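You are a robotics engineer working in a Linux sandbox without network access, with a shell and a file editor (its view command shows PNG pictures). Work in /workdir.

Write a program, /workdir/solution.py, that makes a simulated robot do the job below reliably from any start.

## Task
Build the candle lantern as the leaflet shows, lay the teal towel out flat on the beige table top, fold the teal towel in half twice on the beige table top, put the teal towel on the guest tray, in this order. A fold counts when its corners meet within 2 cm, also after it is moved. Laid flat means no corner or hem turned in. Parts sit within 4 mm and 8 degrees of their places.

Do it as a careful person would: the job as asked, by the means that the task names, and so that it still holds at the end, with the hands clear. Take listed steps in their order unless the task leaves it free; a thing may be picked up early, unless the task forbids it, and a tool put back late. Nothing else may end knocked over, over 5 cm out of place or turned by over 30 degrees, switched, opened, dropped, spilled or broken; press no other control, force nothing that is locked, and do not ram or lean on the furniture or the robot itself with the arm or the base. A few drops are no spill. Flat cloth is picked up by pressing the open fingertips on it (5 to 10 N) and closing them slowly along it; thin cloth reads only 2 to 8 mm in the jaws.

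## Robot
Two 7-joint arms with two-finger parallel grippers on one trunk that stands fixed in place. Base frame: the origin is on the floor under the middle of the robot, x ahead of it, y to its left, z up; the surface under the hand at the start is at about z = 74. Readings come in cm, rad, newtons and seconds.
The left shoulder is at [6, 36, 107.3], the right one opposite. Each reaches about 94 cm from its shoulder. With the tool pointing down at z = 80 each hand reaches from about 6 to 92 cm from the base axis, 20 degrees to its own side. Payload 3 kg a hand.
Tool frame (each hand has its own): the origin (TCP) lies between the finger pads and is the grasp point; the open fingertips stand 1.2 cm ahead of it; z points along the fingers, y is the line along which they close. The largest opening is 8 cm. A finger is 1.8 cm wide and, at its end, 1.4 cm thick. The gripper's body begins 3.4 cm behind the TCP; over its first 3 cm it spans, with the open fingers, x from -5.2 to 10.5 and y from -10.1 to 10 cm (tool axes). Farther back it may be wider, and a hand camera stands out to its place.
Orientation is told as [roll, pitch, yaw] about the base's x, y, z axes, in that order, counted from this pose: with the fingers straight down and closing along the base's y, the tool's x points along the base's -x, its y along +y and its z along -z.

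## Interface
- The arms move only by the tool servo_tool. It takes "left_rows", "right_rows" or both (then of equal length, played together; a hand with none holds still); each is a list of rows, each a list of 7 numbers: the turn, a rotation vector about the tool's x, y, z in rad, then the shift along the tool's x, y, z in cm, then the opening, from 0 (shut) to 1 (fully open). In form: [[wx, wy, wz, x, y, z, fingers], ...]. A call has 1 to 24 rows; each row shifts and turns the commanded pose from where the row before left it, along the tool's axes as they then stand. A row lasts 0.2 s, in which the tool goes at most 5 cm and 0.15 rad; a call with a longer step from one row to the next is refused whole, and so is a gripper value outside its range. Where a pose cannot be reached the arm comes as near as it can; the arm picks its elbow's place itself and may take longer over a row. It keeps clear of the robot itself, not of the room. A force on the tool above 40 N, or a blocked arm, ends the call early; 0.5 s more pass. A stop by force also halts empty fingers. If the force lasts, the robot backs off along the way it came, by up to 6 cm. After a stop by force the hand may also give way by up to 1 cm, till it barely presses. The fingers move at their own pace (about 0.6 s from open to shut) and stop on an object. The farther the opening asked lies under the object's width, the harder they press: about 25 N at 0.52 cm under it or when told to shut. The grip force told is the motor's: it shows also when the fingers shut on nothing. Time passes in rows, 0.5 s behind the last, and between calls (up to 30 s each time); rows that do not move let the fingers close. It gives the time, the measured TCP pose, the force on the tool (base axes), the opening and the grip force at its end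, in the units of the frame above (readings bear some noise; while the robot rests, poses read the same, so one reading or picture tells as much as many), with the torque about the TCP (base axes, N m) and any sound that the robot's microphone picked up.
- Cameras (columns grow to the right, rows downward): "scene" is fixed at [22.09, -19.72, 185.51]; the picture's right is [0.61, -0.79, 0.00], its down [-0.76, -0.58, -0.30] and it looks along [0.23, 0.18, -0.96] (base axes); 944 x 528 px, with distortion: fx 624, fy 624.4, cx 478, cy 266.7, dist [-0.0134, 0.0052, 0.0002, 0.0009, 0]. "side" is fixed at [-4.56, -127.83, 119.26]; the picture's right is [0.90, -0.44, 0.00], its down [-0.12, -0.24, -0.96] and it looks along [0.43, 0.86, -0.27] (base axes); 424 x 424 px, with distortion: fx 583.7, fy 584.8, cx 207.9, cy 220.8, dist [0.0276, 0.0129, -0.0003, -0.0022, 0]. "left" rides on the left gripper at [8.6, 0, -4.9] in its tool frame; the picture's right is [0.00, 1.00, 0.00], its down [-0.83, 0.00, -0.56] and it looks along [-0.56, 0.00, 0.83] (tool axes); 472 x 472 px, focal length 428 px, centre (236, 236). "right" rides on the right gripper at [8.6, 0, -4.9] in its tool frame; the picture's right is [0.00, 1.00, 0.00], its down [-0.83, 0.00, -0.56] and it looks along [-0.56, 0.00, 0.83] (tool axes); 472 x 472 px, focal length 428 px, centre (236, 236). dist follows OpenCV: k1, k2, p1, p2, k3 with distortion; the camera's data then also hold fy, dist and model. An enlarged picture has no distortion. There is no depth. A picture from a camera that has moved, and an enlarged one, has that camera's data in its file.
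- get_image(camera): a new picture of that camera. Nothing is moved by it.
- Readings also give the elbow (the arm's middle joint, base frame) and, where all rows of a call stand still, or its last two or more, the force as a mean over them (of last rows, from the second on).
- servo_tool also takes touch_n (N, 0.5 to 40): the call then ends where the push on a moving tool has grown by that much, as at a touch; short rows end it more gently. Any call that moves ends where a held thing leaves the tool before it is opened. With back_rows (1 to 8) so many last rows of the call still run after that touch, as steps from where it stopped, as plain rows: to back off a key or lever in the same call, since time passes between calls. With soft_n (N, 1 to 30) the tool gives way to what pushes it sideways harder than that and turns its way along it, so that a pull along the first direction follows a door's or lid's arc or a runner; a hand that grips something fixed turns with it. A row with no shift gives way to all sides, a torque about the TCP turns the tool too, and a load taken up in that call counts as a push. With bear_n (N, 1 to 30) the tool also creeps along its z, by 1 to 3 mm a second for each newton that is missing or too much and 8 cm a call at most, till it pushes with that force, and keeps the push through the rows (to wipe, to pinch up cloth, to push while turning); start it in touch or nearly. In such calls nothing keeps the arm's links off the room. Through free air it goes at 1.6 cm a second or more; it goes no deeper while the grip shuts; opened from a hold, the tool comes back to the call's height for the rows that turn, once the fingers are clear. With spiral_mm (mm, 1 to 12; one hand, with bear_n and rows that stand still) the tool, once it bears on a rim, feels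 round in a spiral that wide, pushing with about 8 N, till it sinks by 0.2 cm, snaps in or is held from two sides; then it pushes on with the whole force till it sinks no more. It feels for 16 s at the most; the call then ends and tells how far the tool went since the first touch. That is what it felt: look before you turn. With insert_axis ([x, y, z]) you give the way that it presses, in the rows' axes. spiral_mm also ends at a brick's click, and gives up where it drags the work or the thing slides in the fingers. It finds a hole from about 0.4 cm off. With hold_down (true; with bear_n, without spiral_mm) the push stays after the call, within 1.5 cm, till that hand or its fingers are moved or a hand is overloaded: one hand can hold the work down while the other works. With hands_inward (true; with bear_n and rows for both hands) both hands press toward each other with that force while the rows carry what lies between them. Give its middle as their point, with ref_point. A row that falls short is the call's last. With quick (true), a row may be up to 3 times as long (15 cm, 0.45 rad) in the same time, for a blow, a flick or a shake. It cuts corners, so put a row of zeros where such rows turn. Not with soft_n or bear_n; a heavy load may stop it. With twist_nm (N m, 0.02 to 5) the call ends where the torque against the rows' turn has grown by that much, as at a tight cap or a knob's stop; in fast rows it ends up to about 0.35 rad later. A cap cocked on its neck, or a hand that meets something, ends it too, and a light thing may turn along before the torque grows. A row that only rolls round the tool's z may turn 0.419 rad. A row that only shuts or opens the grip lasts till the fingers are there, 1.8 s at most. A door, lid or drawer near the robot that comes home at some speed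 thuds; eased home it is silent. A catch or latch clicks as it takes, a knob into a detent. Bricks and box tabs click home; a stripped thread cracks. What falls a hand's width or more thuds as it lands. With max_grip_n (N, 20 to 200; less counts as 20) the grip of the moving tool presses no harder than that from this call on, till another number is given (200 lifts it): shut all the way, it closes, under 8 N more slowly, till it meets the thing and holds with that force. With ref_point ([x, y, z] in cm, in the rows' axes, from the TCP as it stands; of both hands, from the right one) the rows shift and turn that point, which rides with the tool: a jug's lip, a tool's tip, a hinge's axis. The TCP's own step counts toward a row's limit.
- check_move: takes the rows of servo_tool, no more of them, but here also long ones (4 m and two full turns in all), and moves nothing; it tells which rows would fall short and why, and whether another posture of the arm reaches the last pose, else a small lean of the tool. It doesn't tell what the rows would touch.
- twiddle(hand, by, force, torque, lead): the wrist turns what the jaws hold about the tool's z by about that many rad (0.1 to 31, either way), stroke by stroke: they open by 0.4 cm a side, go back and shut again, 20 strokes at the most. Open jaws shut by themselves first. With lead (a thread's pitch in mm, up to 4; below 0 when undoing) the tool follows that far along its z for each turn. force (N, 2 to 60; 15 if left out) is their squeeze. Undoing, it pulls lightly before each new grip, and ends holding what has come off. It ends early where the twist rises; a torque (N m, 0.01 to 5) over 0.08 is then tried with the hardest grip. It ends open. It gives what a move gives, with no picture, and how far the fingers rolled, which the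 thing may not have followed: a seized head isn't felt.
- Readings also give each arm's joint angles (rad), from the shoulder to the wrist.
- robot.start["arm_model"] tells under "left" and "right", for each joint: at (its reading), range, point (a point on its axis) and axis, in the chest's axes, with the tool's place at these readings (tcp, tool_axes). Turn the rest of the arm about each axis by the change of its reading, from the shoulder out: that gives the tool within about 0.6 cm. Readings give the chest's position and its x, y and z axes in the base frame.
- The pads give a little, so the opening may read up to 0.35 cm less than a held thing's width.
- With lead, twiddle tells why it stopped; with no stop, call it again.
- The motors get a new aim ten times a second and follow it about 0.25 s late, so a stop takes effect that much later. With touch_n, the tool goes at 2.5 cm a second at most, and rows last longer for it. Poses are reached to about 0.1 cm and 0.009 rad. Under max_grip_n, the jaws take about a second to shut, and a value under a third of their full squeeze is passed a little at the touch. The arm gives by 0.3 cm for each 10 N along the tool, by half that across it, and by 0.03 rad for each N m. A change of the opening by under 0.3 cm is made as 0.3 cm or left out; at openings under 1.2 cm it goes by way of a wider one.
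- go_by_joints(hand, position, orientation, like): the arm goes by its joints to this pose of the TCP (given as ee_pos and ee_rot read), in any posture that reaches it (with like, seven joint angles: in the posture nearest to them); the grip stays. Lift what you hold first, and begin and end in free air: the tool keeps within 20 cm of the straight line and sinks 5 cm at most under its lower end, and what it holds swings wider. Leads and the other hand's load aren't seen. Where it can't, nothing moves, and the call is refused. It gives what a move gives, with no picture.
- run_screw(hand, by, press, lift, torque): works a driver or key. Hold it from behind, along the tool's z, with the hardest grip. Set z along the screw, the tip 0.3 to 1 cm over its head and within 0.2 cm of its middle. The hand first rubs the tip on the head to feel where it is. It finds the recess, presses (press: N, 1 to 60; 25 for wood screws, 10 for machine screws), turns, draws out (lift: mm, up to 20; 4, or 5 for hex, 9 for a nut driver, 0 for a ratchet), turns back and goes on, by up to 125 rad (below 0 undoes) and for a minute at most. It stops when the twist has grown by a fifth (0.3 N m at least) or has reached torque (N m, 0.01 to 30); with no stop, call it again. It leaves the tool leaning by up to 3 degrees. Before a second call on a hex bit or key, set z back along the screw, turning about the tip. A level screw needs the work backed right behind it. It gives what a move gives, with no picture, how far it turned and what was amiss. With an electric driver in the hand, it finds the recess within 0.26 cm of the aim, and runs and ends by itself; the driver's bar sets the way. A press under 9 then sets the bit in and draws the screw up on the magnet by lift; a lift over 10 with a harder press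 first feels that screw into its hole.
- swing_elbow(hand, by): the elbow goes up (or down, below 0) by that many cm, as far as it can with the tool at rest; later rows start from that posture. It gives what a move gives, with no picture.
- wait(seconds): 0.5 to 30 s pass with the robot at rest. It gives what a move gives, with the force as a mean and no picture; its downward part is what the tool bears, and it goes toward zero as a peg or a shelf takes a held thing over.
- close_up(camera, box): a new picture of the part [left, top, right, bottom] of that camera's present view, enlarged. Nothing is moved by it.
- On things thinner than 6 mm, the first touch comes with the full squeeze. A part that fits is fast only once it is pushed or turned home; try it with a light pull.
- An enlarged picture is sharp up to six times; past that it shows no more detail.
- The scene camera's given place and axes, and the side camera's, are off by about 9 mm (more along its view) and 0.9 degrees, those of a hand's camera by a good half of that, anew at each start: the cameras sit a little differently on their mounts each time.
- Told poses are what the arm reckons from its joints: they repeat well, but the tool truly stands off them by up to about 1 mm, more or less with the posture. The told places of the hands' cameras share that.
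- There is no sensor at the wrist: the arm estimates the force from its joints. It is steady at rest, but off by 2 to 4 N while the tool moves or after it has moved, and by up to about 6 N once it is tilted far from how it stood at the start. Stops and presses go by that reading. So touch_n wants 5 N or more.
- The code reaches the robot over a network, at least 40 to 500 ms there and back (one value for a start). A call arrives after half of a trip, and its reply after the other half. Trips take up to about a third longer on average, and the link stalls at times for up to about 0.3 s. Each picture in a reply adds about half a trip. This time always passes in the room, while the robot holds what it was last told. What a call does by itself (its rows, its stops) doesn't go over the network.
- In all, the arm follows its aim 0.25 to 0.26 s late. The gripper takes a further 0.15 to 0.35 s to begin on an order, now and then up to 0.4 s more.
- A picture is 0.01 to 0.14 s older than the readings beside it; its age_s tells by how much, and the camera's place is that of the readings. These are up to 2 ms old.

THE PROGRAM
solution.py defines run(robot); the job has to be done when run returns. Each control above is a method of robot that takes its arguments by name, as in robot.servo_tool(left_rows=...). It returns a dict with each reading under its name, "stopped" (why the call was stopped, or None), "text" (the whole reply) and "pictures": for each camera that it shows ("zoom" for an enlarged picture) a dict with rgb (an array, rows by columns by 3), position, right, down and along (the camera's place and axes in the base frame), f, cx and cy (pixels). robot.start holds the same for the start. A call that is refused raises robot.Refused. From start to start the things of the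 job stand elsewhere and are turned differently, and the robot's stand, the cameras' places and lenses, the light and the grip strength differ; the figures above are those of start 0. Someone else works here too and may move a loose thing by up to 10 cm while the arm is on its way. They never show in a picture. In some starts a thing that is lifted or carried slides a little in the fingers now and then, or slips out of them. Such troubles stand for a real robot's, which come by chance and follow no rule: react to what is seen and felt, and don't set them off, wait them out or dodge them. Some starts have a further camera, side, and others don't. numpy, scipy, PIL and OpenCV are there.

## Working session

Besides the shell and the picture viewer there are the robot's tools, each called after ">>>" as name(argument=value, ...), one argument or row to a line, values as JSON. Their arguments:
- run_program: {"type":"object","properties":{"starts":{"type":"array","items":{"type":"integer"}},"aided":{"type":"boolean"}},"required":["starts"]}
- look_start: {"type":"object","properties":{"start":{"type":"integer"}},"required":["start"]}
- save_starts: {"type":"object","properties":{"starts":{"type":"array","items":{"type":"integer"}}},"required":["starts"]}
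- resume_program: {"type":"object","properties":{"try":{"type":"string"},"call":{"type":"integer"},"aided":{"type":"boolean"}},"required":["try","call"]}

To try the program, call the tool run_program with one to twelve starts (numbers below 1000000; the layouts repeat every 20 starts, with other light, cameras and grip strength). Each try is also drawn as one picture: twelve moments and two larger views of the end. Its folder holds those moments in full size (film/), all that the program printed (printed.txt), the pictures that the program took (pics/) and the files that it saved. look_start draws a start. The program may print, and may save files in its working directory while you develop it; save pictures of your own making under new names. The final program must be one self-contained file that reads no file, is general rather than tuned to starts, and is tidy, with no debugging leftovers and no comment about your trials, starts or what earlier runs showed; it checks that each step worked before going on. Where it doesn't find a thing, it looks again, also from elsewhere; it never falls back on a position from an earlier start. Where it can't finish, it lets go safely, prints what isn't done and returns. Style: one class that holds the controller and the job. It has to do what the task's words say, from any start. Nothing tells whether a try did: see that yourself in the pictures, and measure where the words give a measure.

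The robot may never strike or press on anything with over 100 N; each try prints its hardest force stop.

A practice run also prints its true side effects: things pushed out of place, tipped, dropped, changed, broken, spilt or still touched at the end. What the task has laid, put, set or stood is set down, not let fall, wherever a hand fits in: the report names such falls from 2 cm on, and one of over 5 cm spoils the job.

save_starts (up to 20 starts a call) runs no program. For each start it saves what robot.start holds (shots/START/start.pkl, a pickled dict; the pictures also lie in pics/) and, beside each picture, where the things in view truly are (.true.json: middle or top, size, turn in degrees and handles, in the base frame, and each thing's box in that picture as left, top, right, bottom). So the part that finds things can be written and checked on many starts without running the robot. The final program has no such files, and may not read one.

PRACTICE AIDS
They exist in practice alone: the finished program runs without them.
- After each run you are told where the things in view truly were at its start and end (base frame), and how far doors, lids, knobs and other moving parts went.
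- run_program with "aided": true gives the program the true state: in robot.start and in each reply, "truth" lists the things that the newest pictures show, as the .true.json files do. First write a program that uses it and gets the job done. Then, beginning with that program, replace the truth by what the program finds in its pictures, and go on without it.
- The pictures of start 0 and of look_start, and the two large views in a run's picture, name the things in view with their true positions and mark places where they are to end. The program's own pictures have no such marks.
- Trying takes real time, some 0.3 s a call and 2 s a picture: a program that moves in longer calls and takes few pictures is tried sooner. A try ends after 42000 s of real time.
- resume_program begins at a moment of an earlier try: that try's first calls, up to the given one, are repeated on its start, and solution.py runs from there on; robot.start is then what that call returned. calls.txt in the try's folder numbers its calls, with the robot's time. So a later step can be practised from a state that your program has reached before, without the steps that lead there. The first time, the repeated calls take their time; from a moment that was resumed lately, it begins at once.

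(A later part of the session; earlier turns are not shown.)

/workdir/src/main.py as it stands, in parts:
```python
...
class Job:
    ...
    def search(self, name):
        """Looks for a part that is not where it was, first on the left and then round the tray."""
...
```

```bash
cd /workdir; cat > tools/tl.py <<'E'
import sys,re
for d in sys.argv[1:]:
    print('==',d.split('/')[-1]); n=0
    for l in open(d+'/log.txt'):
        if 'look_at_towel' in l: n+=1
        if n<2 or re.search('lies_flat  -> False|spread_by_\w+  -> None|fit_ring|long_edge  -> None|let_go|drape|take_tip .* -> [-0-9]',l): continue
        l=l.rstrip(); l=re.sub(r' f\[.*?\]','',l); l=re.sub(r'(\d+)\.\d\d',r'\1',l) if 'long_edge' in l else l
        l=re.sub(r' inward=\[.*?\]| angle=\d+|point=| ax \[.*?\]','',l)
        if ' pinch ' in l: l=re.sub(r'(-> \(.*?\)).*\|',r'\1',l)
        if 'stretch' in l: l=re.sub(r'[LR]\[.*?\]','',l)
        l=l.replace('look_at_towel  -> towel','LOOK').replace('stopped in row','row').replace('; the commanded pose is now the measured one','')
        l=re.sub(r'\[(-?\d+)\.\d (-?\d+)\.\d (-?\d+)\.\d\]',r'[\1 \2 \3]',l)
        print(re.sub(' +',' ',l)[:220])
E
python tools/tl.py runs/016_start20 runs/016_start22 2>/dev/null
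```

```text
== 016_start20
179s #119 LOOK(area 348 24.3x22.1 at [52.0 -12.1] tips [39 -17]106 [61 -22]106 [52 0]108 [47 -2]109 [57 -24]118 [40 -21]129 [41 -12]129) v38 T [43 -10 0] [52 0 1] [60 -22 0] [38 -16 1] open 0.27
192s #125 pinch 5.0 -> () R[53 -2 78] g0.69
217s #136 pinch 5.0 -> () L[49 -2 78] g0.63 R[47 -26 95] g0.68
225s #138 stretch 30.1 -> 43.42 | g0.65 g0.63
252s #150 pinch 5.0 -> () L[47 27 96] g0.61 R[49 -0 77] g0.85
258s #152 stretch 33.3 -> 42.14 | g0.65 g0.84
285s #163 pinch 5.0 -> () L[53 1 78] g0.7 R[47 -26 96] g0.82
291s #166 stretch 34.1 -> 41.14 | g0.7 g0.85
 !! #167 row 10 (left hand): the held thing left the tool
294s #167 spread_by_diagonal -> RAISED row 10 (left hand): the held thing left the tool;
Setback: row 10 (left hand): the held thing left the tool
319s #177 LOOK(area 466 33.0x19.8 at [46.3 -12.4] tips [36 -26]107 [62 -6]112 [37 -8]113 [51 4]118 [46 -24]131 [55 -18]152) v46 T [35 -26 0] [37 -13 2] [51 -0 0] [51 4 0] open 0.37
332s #183 pinch 5.0 -> (right) R[38 -23 78] g0.0
346s #189 pinch 6.0 -> () R[36 -25 77] g0.54
372s #200 pinch 5.0 -> () L[49 -7 77] g0.46 R[47 -26 95] g0.51
380s #203 stretch 26.9 -> 34.90 | g0.46 g0.53
404s #214 pinch 5.0 -> (right) L[47 26 95] g0.4 R[44 -2 78] g0.0
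422s #220 pinch 6.0 -> () L[47 26 95] g0.4 R[43 -2 77] g0.4
430s #223 stretch 35.1 -> 50.54 | g0.4 g0.38
 !! #229 row 4 (left hand): the arm was blocked (forearm on something outside); the commanded pose is now th
443s #229 look_at_towel -> RAISED row 4 (left hand): the arm was blocked (forearm o v53 T [50 -5 0] [27 -19 2] [54 11 0] [31 29 0] open 0.59
Traceback (most recent call last):
 File "solution.py", line 1070, in run
 try: _job(j)
 ~~~~^^^
 File "solution.py", line 1081, in _job
 t=j.flatten()
 File "solution.py", line 847, in flatten
 towel = self.look_at_towel()
 File "solution.py", line 1023, in w
 r=fn(self,*a,**k); out=_f(r);
 File "solution.py", line 646, in look_at_towel
 self.park("left")
 ~~~~~~~~~^^^^^^^^
 File "solution.py", line 196, in park
 self.travel({hand: (home, attitude(), OPEN)})
 ~~~~~~~~~~~^^^^^^^^^^^^^^^^^^^^^^^^^^^^^^^^^^
 File "solution.py", line 186, in travel
 self.move({hand: [(above(self.at(hand), max(self.at(hand)[2] - TABLE, min(height, goal[0][2] - TABLE))),), goal]
 ~~~~~~~~~^^^^^^^^^^^^^^^^^^^^^^^^^^^^^^^^^^^^^^^^^^^^^^^^^^^^^^^^^^^^^^^^^^^^^^^^^^^^^^^^^^^^^^^^^^^^^^^^^^^^^^^
 File "solution.py", line 1058, in _move
 r=_mv(self,paths,*a,**o)
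 File "solution.py", line 178, in move
 raise RuntimeError(stopped)
RuntimeError: row 4 (left hand): the arm was blocked (forearm on something outside)
END 442.6 real 2377
== 016_start22
232s #131 LOOK(area 373 25.2x22.0 at [47.7 -5.8] tips [54 -18]106 [35 -13]109 [49 7]111 [44 5]123 [52 6]125 [43 -17]128 [40 3]138) v39 T [39 -2 0] [48 7 0] [53 -18 0] [35 -8 2] open 0.29
251s #137 pinch 5.0 -> () R[52 -14 77] g0.59
 !! #148 row 3 (left hand): the held thing left the tool
280s #149 pinch 5.0 -> (left) L[49 6 78] g0.0 R[47 -24 95] g0.56
300s #155 pinch 6.0 -> () L[49 6 77] g0.65 R[47 -24 95] g0.56
306s #157 stretch 36.4 -> 49.57 | g0.65 g0.65
324s #165 LOOK(area 624 52.1x19.9 at [38.2 0.0] tips [29 26]80 [45 -9]109 [48 15]113 [36 -26]117 [29 -21]131 [32 23]152) v44 T [29 26 0] [48 14 0] [35 -25 0] [44 -9 0] open 0.5
324s #165 long_edge -> (cost=5 tips={lef:([47 14]) rig:([35 -26])} turn=0)
344s #170 pinch 5.0 -> () L[45 13 77] g0.62 R[35 -22 77] g0.65
349s #172 stretch 37.3 -> 39.55 | g0.47 g0.65
372s #180 LOOK(area 1060 45.6x25.2 at [44.5 1.9] tips [35 -21]81 [56 25]107 [32 24]115 [54 -20]117) v45 T [56 24 0] [36 23 1] [35 -19 3] [54 -19 0] open 0.81
372s #180 long_edge -> (cost=4 tips={lef:([56 24]) rig:([54 -19])} turn=0)
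392s #185 pinch 5.0 -> () L[54 22 77] g0.62 R[52 -17 78] g1.08
401s #189 stretch -> RAISED the towel slipped out of the fingers | g0.47 g0.0
401s #189 spread_by_edge -> RAISED the towel slipped out of the fingers
Setback: the towel slipped out of the fingers
428s #200 LOOK(area 373 25.6x24.2 at [47.9 21.0] tips [53 5]103 [33 20]109 [34 15]129 [57 14]129 [47 8]137 [56 30]149 [44 12]152) v46 T [37 17 0] [39 22 0] [51 4 0] [51 12 1] open 0.29
443s #206 pinch 5.0 -> () R[51 7 78] g0.28
472s #217 pinch 5.0 -> () L[45 6 77] g0.68 R[47 -24 96] g0.28
479s #219 stretch 36.3 -> 46.74 | g0.74 g0.28
496s #227 LOOK(area 664 51.6x21.7 at [38.9 4.3] tips [36 -21]103 [32 30]109 [50 18]109 [45 -11]114 [28 28]128 [28 -16]145) v50 T [32 30 0] [50 18 0] [36 -21 0] [44 -10 1] open 0.52
496s #227 long_edge -> (cost=5 tips={lef:([32 30]) rig:([44 -10])} turn=-0)
517s #232 pinch 5.0 -> () L[31 27 78] g0.74 R[42 -9 78] g0.65
522s #234 stretch 37.7 -> 40.07 | g0.68 g0.65
548s #243 LOOK(area 532 51.0x16.6 at [39.5 -1.1] tips [48 8]105 [46 -21]114 [36 24]118 [32 23]134 [32 -20]145 [31 -18]148 [35 -26]150) v51 T [36 23 0] [48 8 0] [35 -26 0] [31 -19 4] open 0.42
548s #243 long_edge -> (cost=4 tips={lef:([36 23]) rig:([46 -20])} turn=-0)
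563s #248 pinch 5.0 -> () L[33 21 77] g0.9 R[43 -19 77] g0.84
569s #250 stretch -> 44.47 | g0.78 g0.84
589s #258 LOOK(area 414 50.3x13.8 at [36.7 0.9] tips [42 5]105 [37 25]107 [40 -24]110 [28 -20]122 [34 26]130 [30 -4]142 [32 24]142) v52 T [37 25 0] [42 5 0] [39 -24 0] [38 -15 0] open 0.34
589s #258 long_edge -> (cost=4 tips={lef:([37 24]) rig:([28 -20])} turn=0)
606s #263 pinch 5.0 -> () L[34 23 77] g0.78 R[31 -18 77] g0.71
612s #265 stretch -> 46.03 | g0.74 g0.68
620s #268 spread_by_edge -> ?
Traceback (most recent call last):
 File "solution.py", line 1070, in run
 try: _job(j)
 ~~~~^^^
 File "solution.py", line 1081, in _job
 t=j.flatten()
 File "solution.py", line 854, in flatten
 self.spread_by_edge(edge)
 ~~~~~~~~~~~~~~~~~~~^^^^^^
 File "solution.py", line 1023, in w
 r=fn(self,*a,**k); out=_f(r);
 File "solution.py", line 831, in spread_by_edge
 self.spread(self.stretch(min(np.linalg.norm(self.at("left") - self.at("right")), 38), yaws), yaws)
 ~~~~~~~~~~~^^^^^^^^^^^^^^^^^^^^^^^^^^^^^^^^^^^^^^^^^^^^^^^^^^^^^^^^^^^^^^^^^^^^^^^^^^^^^^^^^^^^^^^
 File "solution.py", line 762, in spread
 self.release(HANDS)
 ~~~~~~~~~~~~^^^^^^^
 File "solution.py", line 691, in release
 self.play({hand: [(self.at(hand) + (*(pull * share), 0), self.pose[hand][1], opening * share)
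 ~~~~~~~~~^^^^^^^^^^^^^^^^^^^^^^^^^^^^^^^^^^^^^^^^^^^^^^^^^^^^^^^^^^^^^^^^^^^^^^^^^^^^^^^^^^^^
 File "solution.py", line 143, in play
 reply = self.robot.servo_tool(**rows, **options)
 File "solution.py", line 1006, in call
 if s.job.state['t']>_CAP: raise TimeoutError('cap')
 ^^^^^^^^^^^^^^^^^^^^^^^^^
TimeoutError: cap
END 620.1 real 2705
```

```bash
cd /workdir && sed -n 1,330p src/main.py
```

```text
"""Builds the candle lantern, lays the teal towel flat, folds it twice and puts it on the guest tray.

Lengths are in cm and angles in rad, in the robot's base frame. Things are found with the two hand
cameras. A step that goes wrong raises RuntimeError; the job then looks again and repeats the step.
"""
import itertools
import math
from types import SimpleNamespace as Record

import cv2
import numpy as np
from scipy import ndimage
from scipy.optimize import least_squares
from scipy.spatial.transform import Rotation

HANDS = ("left", "right")
SIDE = {"left": 1, "right": -1}
OTHER = {"left": "right", "right": "left"}
OPEN = 8.0
TABLE = 74.0
CELL = 0.2                                      # grid of the maps of the table
GRID_X, GRID_Y = np.arange(14, 104, CELL), np.arange(-76, 76, CELL)

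# In the leaflet's order. Heights count from the part's foot, but seat and lip (the highest thing
# that the foot must pass on its way in) count from the table.
PARTS = {
    "cup": Record(radii=(2.9, 2.65), height=2.2, grip=2.3, seat=0.6, lip=1.6),
    "candle": Record(radii=(1.85,), height=5.2, grip=4.2, seat=1.0, lip=2.8),
    "chimney": Record(radii=(2.6, 2.37), height=8.4, grip=6.6, seat=0.95, lip=6.5),
}
POCKET = Record(radii=(2.975,), height=1.55)
TRAY = Record(length=35.0, width=22.0, height=2.2, floor=0.6, pocket=13.5, bay=-3.5, bay_size=(26.5, 20.6))
LEAFLET = Record(width=42.0, height=26.5, depth=19.3, lean=0.49)
TOWEL = Record(length=44.6, width=29.5, thick=0.55)
TUNE = Record(gap1=6.0, shift1=0.3, pull1=0.0, gap2=7.0, force2=10.0, shift2=1.0, hem2=1.0, pull2=0.0, end2=3.6)


def vec(*values):
    return np.array(values, float)


def unit(v):
    return v / (np.linalg.norm(v) + 1e-9)


def across(v):
    return vec(-v[1], v[0])


def heading(v):
    return math.atan2(v[1], v[0])


def wrap(angle):
    return (angle + math.pi) % (2 * math.pi) - math.pi


def above(xy, height):
    return vec(xy[0], xy[1], TABLE + height)


def attitude(yaw=0.0, pitch=0.0, roll=0.0):
    """The tool's axes, as columns, for an orientation as the robot tells it."""
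    return Rotation.from_euler("xyz", [roll, pitch, yaw]).as_matrix() @ np.diag([-1.0, 1.0, -1.0])


def yaw_of(axes):
    return wrap(heading(axes[:, 1]) - math.pi / 2)


def lattice(*ranges):
    return np.stack(np.meshgrid(*ranges, indexing="ij"), -1).reshape(-1, len(ranges))


def largest(mask):
    labels, count = ndimage.label(mask)
    return labels == 1 + np.argmax(np.bincount(labels.ravel())[1:]) if count else mask


def cells(mask):
    return np.argwhere(mask) * CELL + (GRID_X[0], GRID_Y[0])


def rectangle(points):
    """The smallest rectangle round the points: its middle, length, width and long axis."""
    middle, (length, width), angle = cv2.minAreaRect(points.astype(np.float32))
    axis = vec(math.cos(math.radians(angle)), math.sin(math.radians(angle)))
    if length < width:
        length, width, axis = width, length, across(axis)
    return Record(middle=vec(*middle), length=length + CELL, width=width + CELL, axis=axis)


# Points on the gripper's body, camera and wrist, in tool axes.
HULL = np.vstack([
    lattice(np.linspace(-5.2, 4, 5), np.linspace(-10.2, 10.2, 9), [-3.4, -7, -11]),
    lattice(np.linspace(6, 11, 3), [-3.5, 0, 3.5], [-3.4, -7, -11]),
    lattice([-7, 0, 7], [-7, 0, 7], [-16, -22, -28]),
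])


class Job:
    def __init__(self, robot):
        self.robot = robot
        self.state = {}
        self.pose = {}
        self.opening = dict.fromkeys(HANDS, OPEN)
        self.mount = {hand: np.zeros(6) for hand in HANDS}    # how far each camera sits off its told place
        self.wood = {}                                        # the table's colour in each camera
        self.places = {}                                      # where the foot of each lantern part is
        self.held = dict.fromkeys(HANDS)
        self.tray = self.pocket = self.leaflet = self.heap = None
        self.near = self.wall = None                          # the table's near and left edges
        self.note(robot.start)

    # ------------------------------------------------------------------ moving

    def note(self, reply):
        self.state.update(reply)
        for hand in HANDS:
            roll, pitch, yaw = self.state[hand + "_ee_rot"]
            self.pose[hand] = (vec(*self.state[hand + "_ee_pos"]), attitude(yaw, pitch, roll))

    def at(self, hand):
        return self.pose[hand][0]

    def gap(self, hand):
        return self.state[hand + "_finger_gap"]

    def play(self, steps, **options):
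        """Plays each hand's list of (position, axes, opening), a row each; returns why it stopped."""
        count = len(next(iter(steps.values())))
        before = dict(self.pose)
        for first in range(0, count, 24):
            rows = {}
            for hand, poses in steps.items():
                rows[hand + "_rows"] = []
                for position, axes, opening in poses[first:first + 24]:
                    old_position, old_axes = before[hand]
                    turn = Rotation.from_matrix(old_axes.T @ axes).as_rotvec()
                    shift = old_axes.T @ (position - old_position)
                    rows[hand + "_rows"].append([*turn.tolist(), *shift.tolist(), float(opening / OPEN)])
                    before[hand], self.opening[hand] = (position, axes), opening
            reply = self.robot.servo_tool(**rows, **options)
            self.note(reply)
            if reply["stopped"]:
                return reply["stopped"]
        return None

    def move(self, paths, speed=4.6, **options):
        """Takes each hand through its waypoints (position, axes, opening); what is left out stays.

        speed is in cm a row. With touch_n it returns whether the hand touched something.
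        """
        keys = [{hand: (*self.pose[hand], self.opening[hand]) for hand in paths}]
        for index in range(max(map(len, paths.values()))):
            key = {}
            for hand, path in paths.items():
                given = path[index] if index < len(path) else ()
                key[hand] = tuple(old if new is None else new
                                  for old, new in itertools.zip_longest(keys[-1][hand], given))
            keys.append(key)
        spans = [max(max(np.linalg.norm(b[hand][0] - a[hand][0]) / speed,
                         Rotation.from_matrix(a[hand][1].T @ b[hand][1]).magnitude() / 0.14, 1e-3)
                     for hand in paths) for a, b in zip(keys, keys[1:])]
        marks = np.r_[0, np.cumsum(spans)]
        weights = np.ones(math.ceil(marks[-1] + 1))
        weights[[0, -1]] = 0.5
        steps = {hand: [] for hand in paths}
        for mark in np.cumsum(weights) / weights.sum() * marks[-1]:
            index = int(np.clip(np.searchsorted(marks, mark) - 1, 0, len(spans) - 1))
            share = (mark - marks[index]) / spans[index]
            for hand in paths:
                (start, axes, _), (end, end_axes, opening) = keys[index][hand], keys[index + 1][hand]
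                turn = Rotation.from_rotvec(Rotation.from_matrix(axes.T @ end_axes).as_rotvec() * share)
                steps[hand].append((start + (end - start) * share, axes @ turn.as_matrix(), opening))
        stopped = self.play(steps, **options)
        if stopped and "as was asked" not in stopped:
            raise RuntimeError(stopped)
        return bool(stopped)

    def rise(self, hands, by, speed=3.0):
        self.move({hand: [(self.at(hand) + (0, 0, by),)] for hand in hands}, speed)

    def travel(self, goals, height=20.0):
        """Takes each hand to its (position, axes, opening), going up before it goes across."""
        self.move({hand: [(above(self.at(hand), max(self.at(hand)[2] - TABLE, min(height, goal[0][2] - TABLE))),), goal]
                   for hand, goal in goals.items()})

    def fingers(self, hands, openings, **options):
        return self.play({hand: [(*self.pose[hand], opening) for opening in openings] for hand in hands}, **options)

    def park(self, hand):
        """Lifts a hand out of the way and gives its arm a plain posture, the elbow over the shoulder."""
        home = vec(58, min(self.wall - 15, 42) if hand == "left" else -38, TABLE + 44)
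        if np.linalg.norm(self.at(hand) - home) > 2:
            self.travel({hand: (home, attitude(), OPEN)})
        if abs(self.state[hand + "_joint angles"][2]) > 0.3:
            swing = -heading(home[:2] - (6, 36 * SIDE[hand]))
            try:
                self.note(self.robot.go_by_joints(hand=hand, position=home.tolist(), orientation=[0, 0, 0],
                                                  like=[swing, -0.1, 0, 2.1, 0, 1.1, swing]))
            except self.robot.Refused:
                pass

    @staticmethod
    def strain(hand, position, axes):
        """How far a pose lies outside what the arm reaches with ease; 0 inside."""
        shoulder, forward = vec(6, 36 * SIDE[hand], 107.3), axes[:, 2]
        arm = position - 20.7 * forward - shoulder
        reach = np.linalg.norm(arm - 8.8 * unit(arm - (arm @ forward) * forward))
        roll = wrap(yaw_of(axes) - heading(arm) + 0.8)
        return max(0, 23 - reach, reach - 70.5, -SIDE[hand] * position[1] - 23) + 10 * max(0, abs(roll) - 2.6)

    def room(self, position, axes, ignore=None):
        """The least distance between the gripper's body at a pose and the things round it."""
        points = position + HULL @ axes.T
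        xy, height = points[:, :2], points[:, 2] - TABLE
        gaps = [height + 0.5, self.wall - points[:, 1],
                np.maximum(np.linalg.norm(xy - self.pocket[:2], axis=1) - 4, height - 10)]
        for name, foot in self.places.items():
            if name != ignore:
                gaps.append(np.maximum(np.linalg.norm(xy - foot[:2], axis=1) - PARTS[name].radii[0] - 0.7,
                                       points[:, 2] - foot[2] - PARTS[name].height + 0.7))
        along, side = np.abs((xy - self.tray.middle) @ np.c_[self.tray.axis, across(self.tray.axis)]).T
        gaps.append(np.max([along - TRAY.length / 2, side - TRAY.width / 2, height - TRAY.height + 0.7], 0))
        depth, side = ((xy - self.leaflet.foot) @ np.c_[self.leaflet.back, across(self.leaflet.back)]).T
        gaps.append(np.max([np.abs(side) - LEAFLET.width / 2, depth - LEAFLET.depth, height - LEAFLET.height,
                            height * math.sin(LEAFLET.lean) - depth * math.cos(LEAFLET.lean)], 0))
        return np.min(gaps)

    def stance(self, hand, position, yaws, pitches=(0, 0.15, -0.15, 0.3, 0.45), ignore=None):
        """The best axes for working at a position; yaws maps each allowed yaw to what it costs."""
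        choices = []
        for (yaw, cost), pitch in itertools.product(yaws.items(), pitches):
            axes = attitude(yaw, pitch)
            cost += 2 * abs(pitch) + 2 * self.strain(hand, position, axes)
            cost += 2 * max(0, 2 - self.room(position, axes, ignore))
            choices.append(Record(cost=cost, axes=axes, yaw=yaw, pitch=pitch))
        return min(choices, key=lambda choice: choice.cost)

    @staticmethod
    def viewpoint(target, height, pitch, yaw=0.0):
        """The open hand's pose from which its camera, so high over a point, has that point in the middle."""
        axes = attitude(yaw, pitch)
        sight = axes @ (-0.561, 0, 0.828)
        return target + sight * height / sight[2] - axes @ (8.6, 0, -4.9), axes, OPEN

    # ------------------------------------------------------------------ seeing

    def look(self, hand):
        """A picture with its colour gradients, its colours relative to the wood, and where no finger is."""
        picture = self.robot.get_image(camera=hand)["pictures"][hand]
        rgb = picture["rgb"].astype(np.float32)
        red, green, blue = cv2.split(np.log(cv2.GaussianBlur(rgb, (0, 0), 0.9) + 8))
        tint = np.dstack([red - green, blue - green, green])
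        if hand not in self.wood:
            self.wood[hand] = np.median(tint[(tint[..., 0] > 0.05) & (tint[..., 1] < -0.2)
                                             & (green >= np.median(green))], 0)
        smooth = np.log(cv2.GaussianBlur(rgb, (0, 0), 1.2) + 20)
        free = np.ones(green.shape, np.float32)
        slot = int(max(0, 18 * self.gap(hand) - 25))
        free[355:, :236 - slot] = free[355:, 236 + slot:] = 0
        return Record(hand=hand, picture=picture, tint=tint - self.wood[hand], free=free,
                      slopes=[cv2.Sobel(smooth, -1, dx, 1 - dx, scale=0.125) for dx in (1, 0)])

    def in_camera(self, view, points, mount=None):
        """Points of the base frame in the camera's own axes."""
        mount = self.mount[view.hand] if mount is None else mount
        axes = np.array([view.picture[name] for name in ("right", "down", "along")], float)
        origin = view.picture["position"] + mount[:3] @ axes
        return (points - origin) @ (Rotation.from_rotvec(mount[3:]).as_matrix() @ axes).T

    def pixels(self, view, points):
        local = self.in_camera(view, points)
        centre = view.picture["cx"], view.picture["cy"]
        return (view.picture["f"] * local[..., :2] / np.maximum(local[..., 2:], 1) + centre).astype(np.float32)

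    def chart(self, view, height):
        """A view as a map of the level plane at that height: three layers of colour, and where it saw."""
        pixels = self.pixels(view, lattice(GRID_X, GRID_Y, [TABLE + height])).reshape(len(GRID_X), -1, 2)
        seen = cv2.remap(view.free, pixels, None, cv2.INTER_LINEAR) > 0.99
        return *cv2.split(cv2.remap(view.tint, pixels, None, cv2.INTER_LINEAR)), seen

    def ring_scores(self, view, radii, centres, angles):
        """How clearly the view shows level circles of these radii round each centre, from 0 to 1."""
        spokes = np.c_[np.cos(angles), np.sin(angles), 0 * angles]
        ring = np.vstack([radius * spokes for radius in radii])
        tangents = np.cross((0, 0, 0.02), ring)
        scores = []
        for batch in np.array_split(centres, 1 + len(centres) // 5000):
            pixels = self.pixels(view, batch[:, None] + ring)
            way = self.pixels(view, batch[:, None] + ring + tangents) - pixels
            way /= np.linalg.norm(way, axis=-1, keepdims=True) + 1e-9
            slope_u, slope_v = (cv2.remap(slope, pixels, None, cv2.INTER_LINEAR) for slope in view.slopes)
            edge = np.maximum(0, np.linalg.norm(slope_u * way[..., 1:] - slope_v * way[..., :1], axis=-1)
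                              - np.linalg.norm(slope_u * way[..., :1] + slope_v * way[..., 1:], axis=-1))
            scores.append((edge / (edge + 0.025)).mean(1))
        return np.concatenate(scores)

    def fit_ring(self, view, radii, guess, span, depth=0.0, angles=np.linspace(0, 2 * math.pi, 48, endpoint=False)):
        """The centre of the best ring within span of a guess (and depth of its height), and its score."""
        step = 0.1
        for _ in range(3):
            centres = guess + lattice(*(np.arange(-round(s / step), round(s / step) + 1) * step
                                        for s in (span, span, depth)))
            scores = self.ring_scores(view, radii, centres, angles)
            guess, span, depth, step = centres[scores.argmax()], step, min(depth, step), step / 3
        return guess, scores.max()

    def calibrate(self, hand, radii, centre, views):
        """Finds how the camera sits on its mount from views of one ring at a known height."""
        sightings = []
        for view in views:
            seen, score = self.fit_ring(view, radii, centre, 1.8, 1.0)
            if score > 0.4:
                sightings.append((view, self.in_camera(view, seen)))

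        def misfit(unknowns):
            parts = [unknowns[:3] / 0.35, unknowns[3:6] / 0.006]
            for view, seen in sightings:
                local = self.in_camera(view, vec(*unknowns[6:], centre[2]), unknowns[:6])
                parts.append((local[:2] - seen[:2] * local[2] / seen[2]) / (0.01 + 0.001 * seen[2]))
                parts.append([(local[2] - seen[2]) / (0.05 + 0.0006 * seen[2] ** 2)])
            return np.concatenate(parts)

        if len(sightings) < 3:
            return False
        fit = least_squares(misfit, np.r_[np.zeros(6), centre[:2]], x_scale=[1, 1, 1, 0.02, 0.02, 0.02, 1, 1])
        if np.abs(fit.fun).max() > 5:
            return False
```

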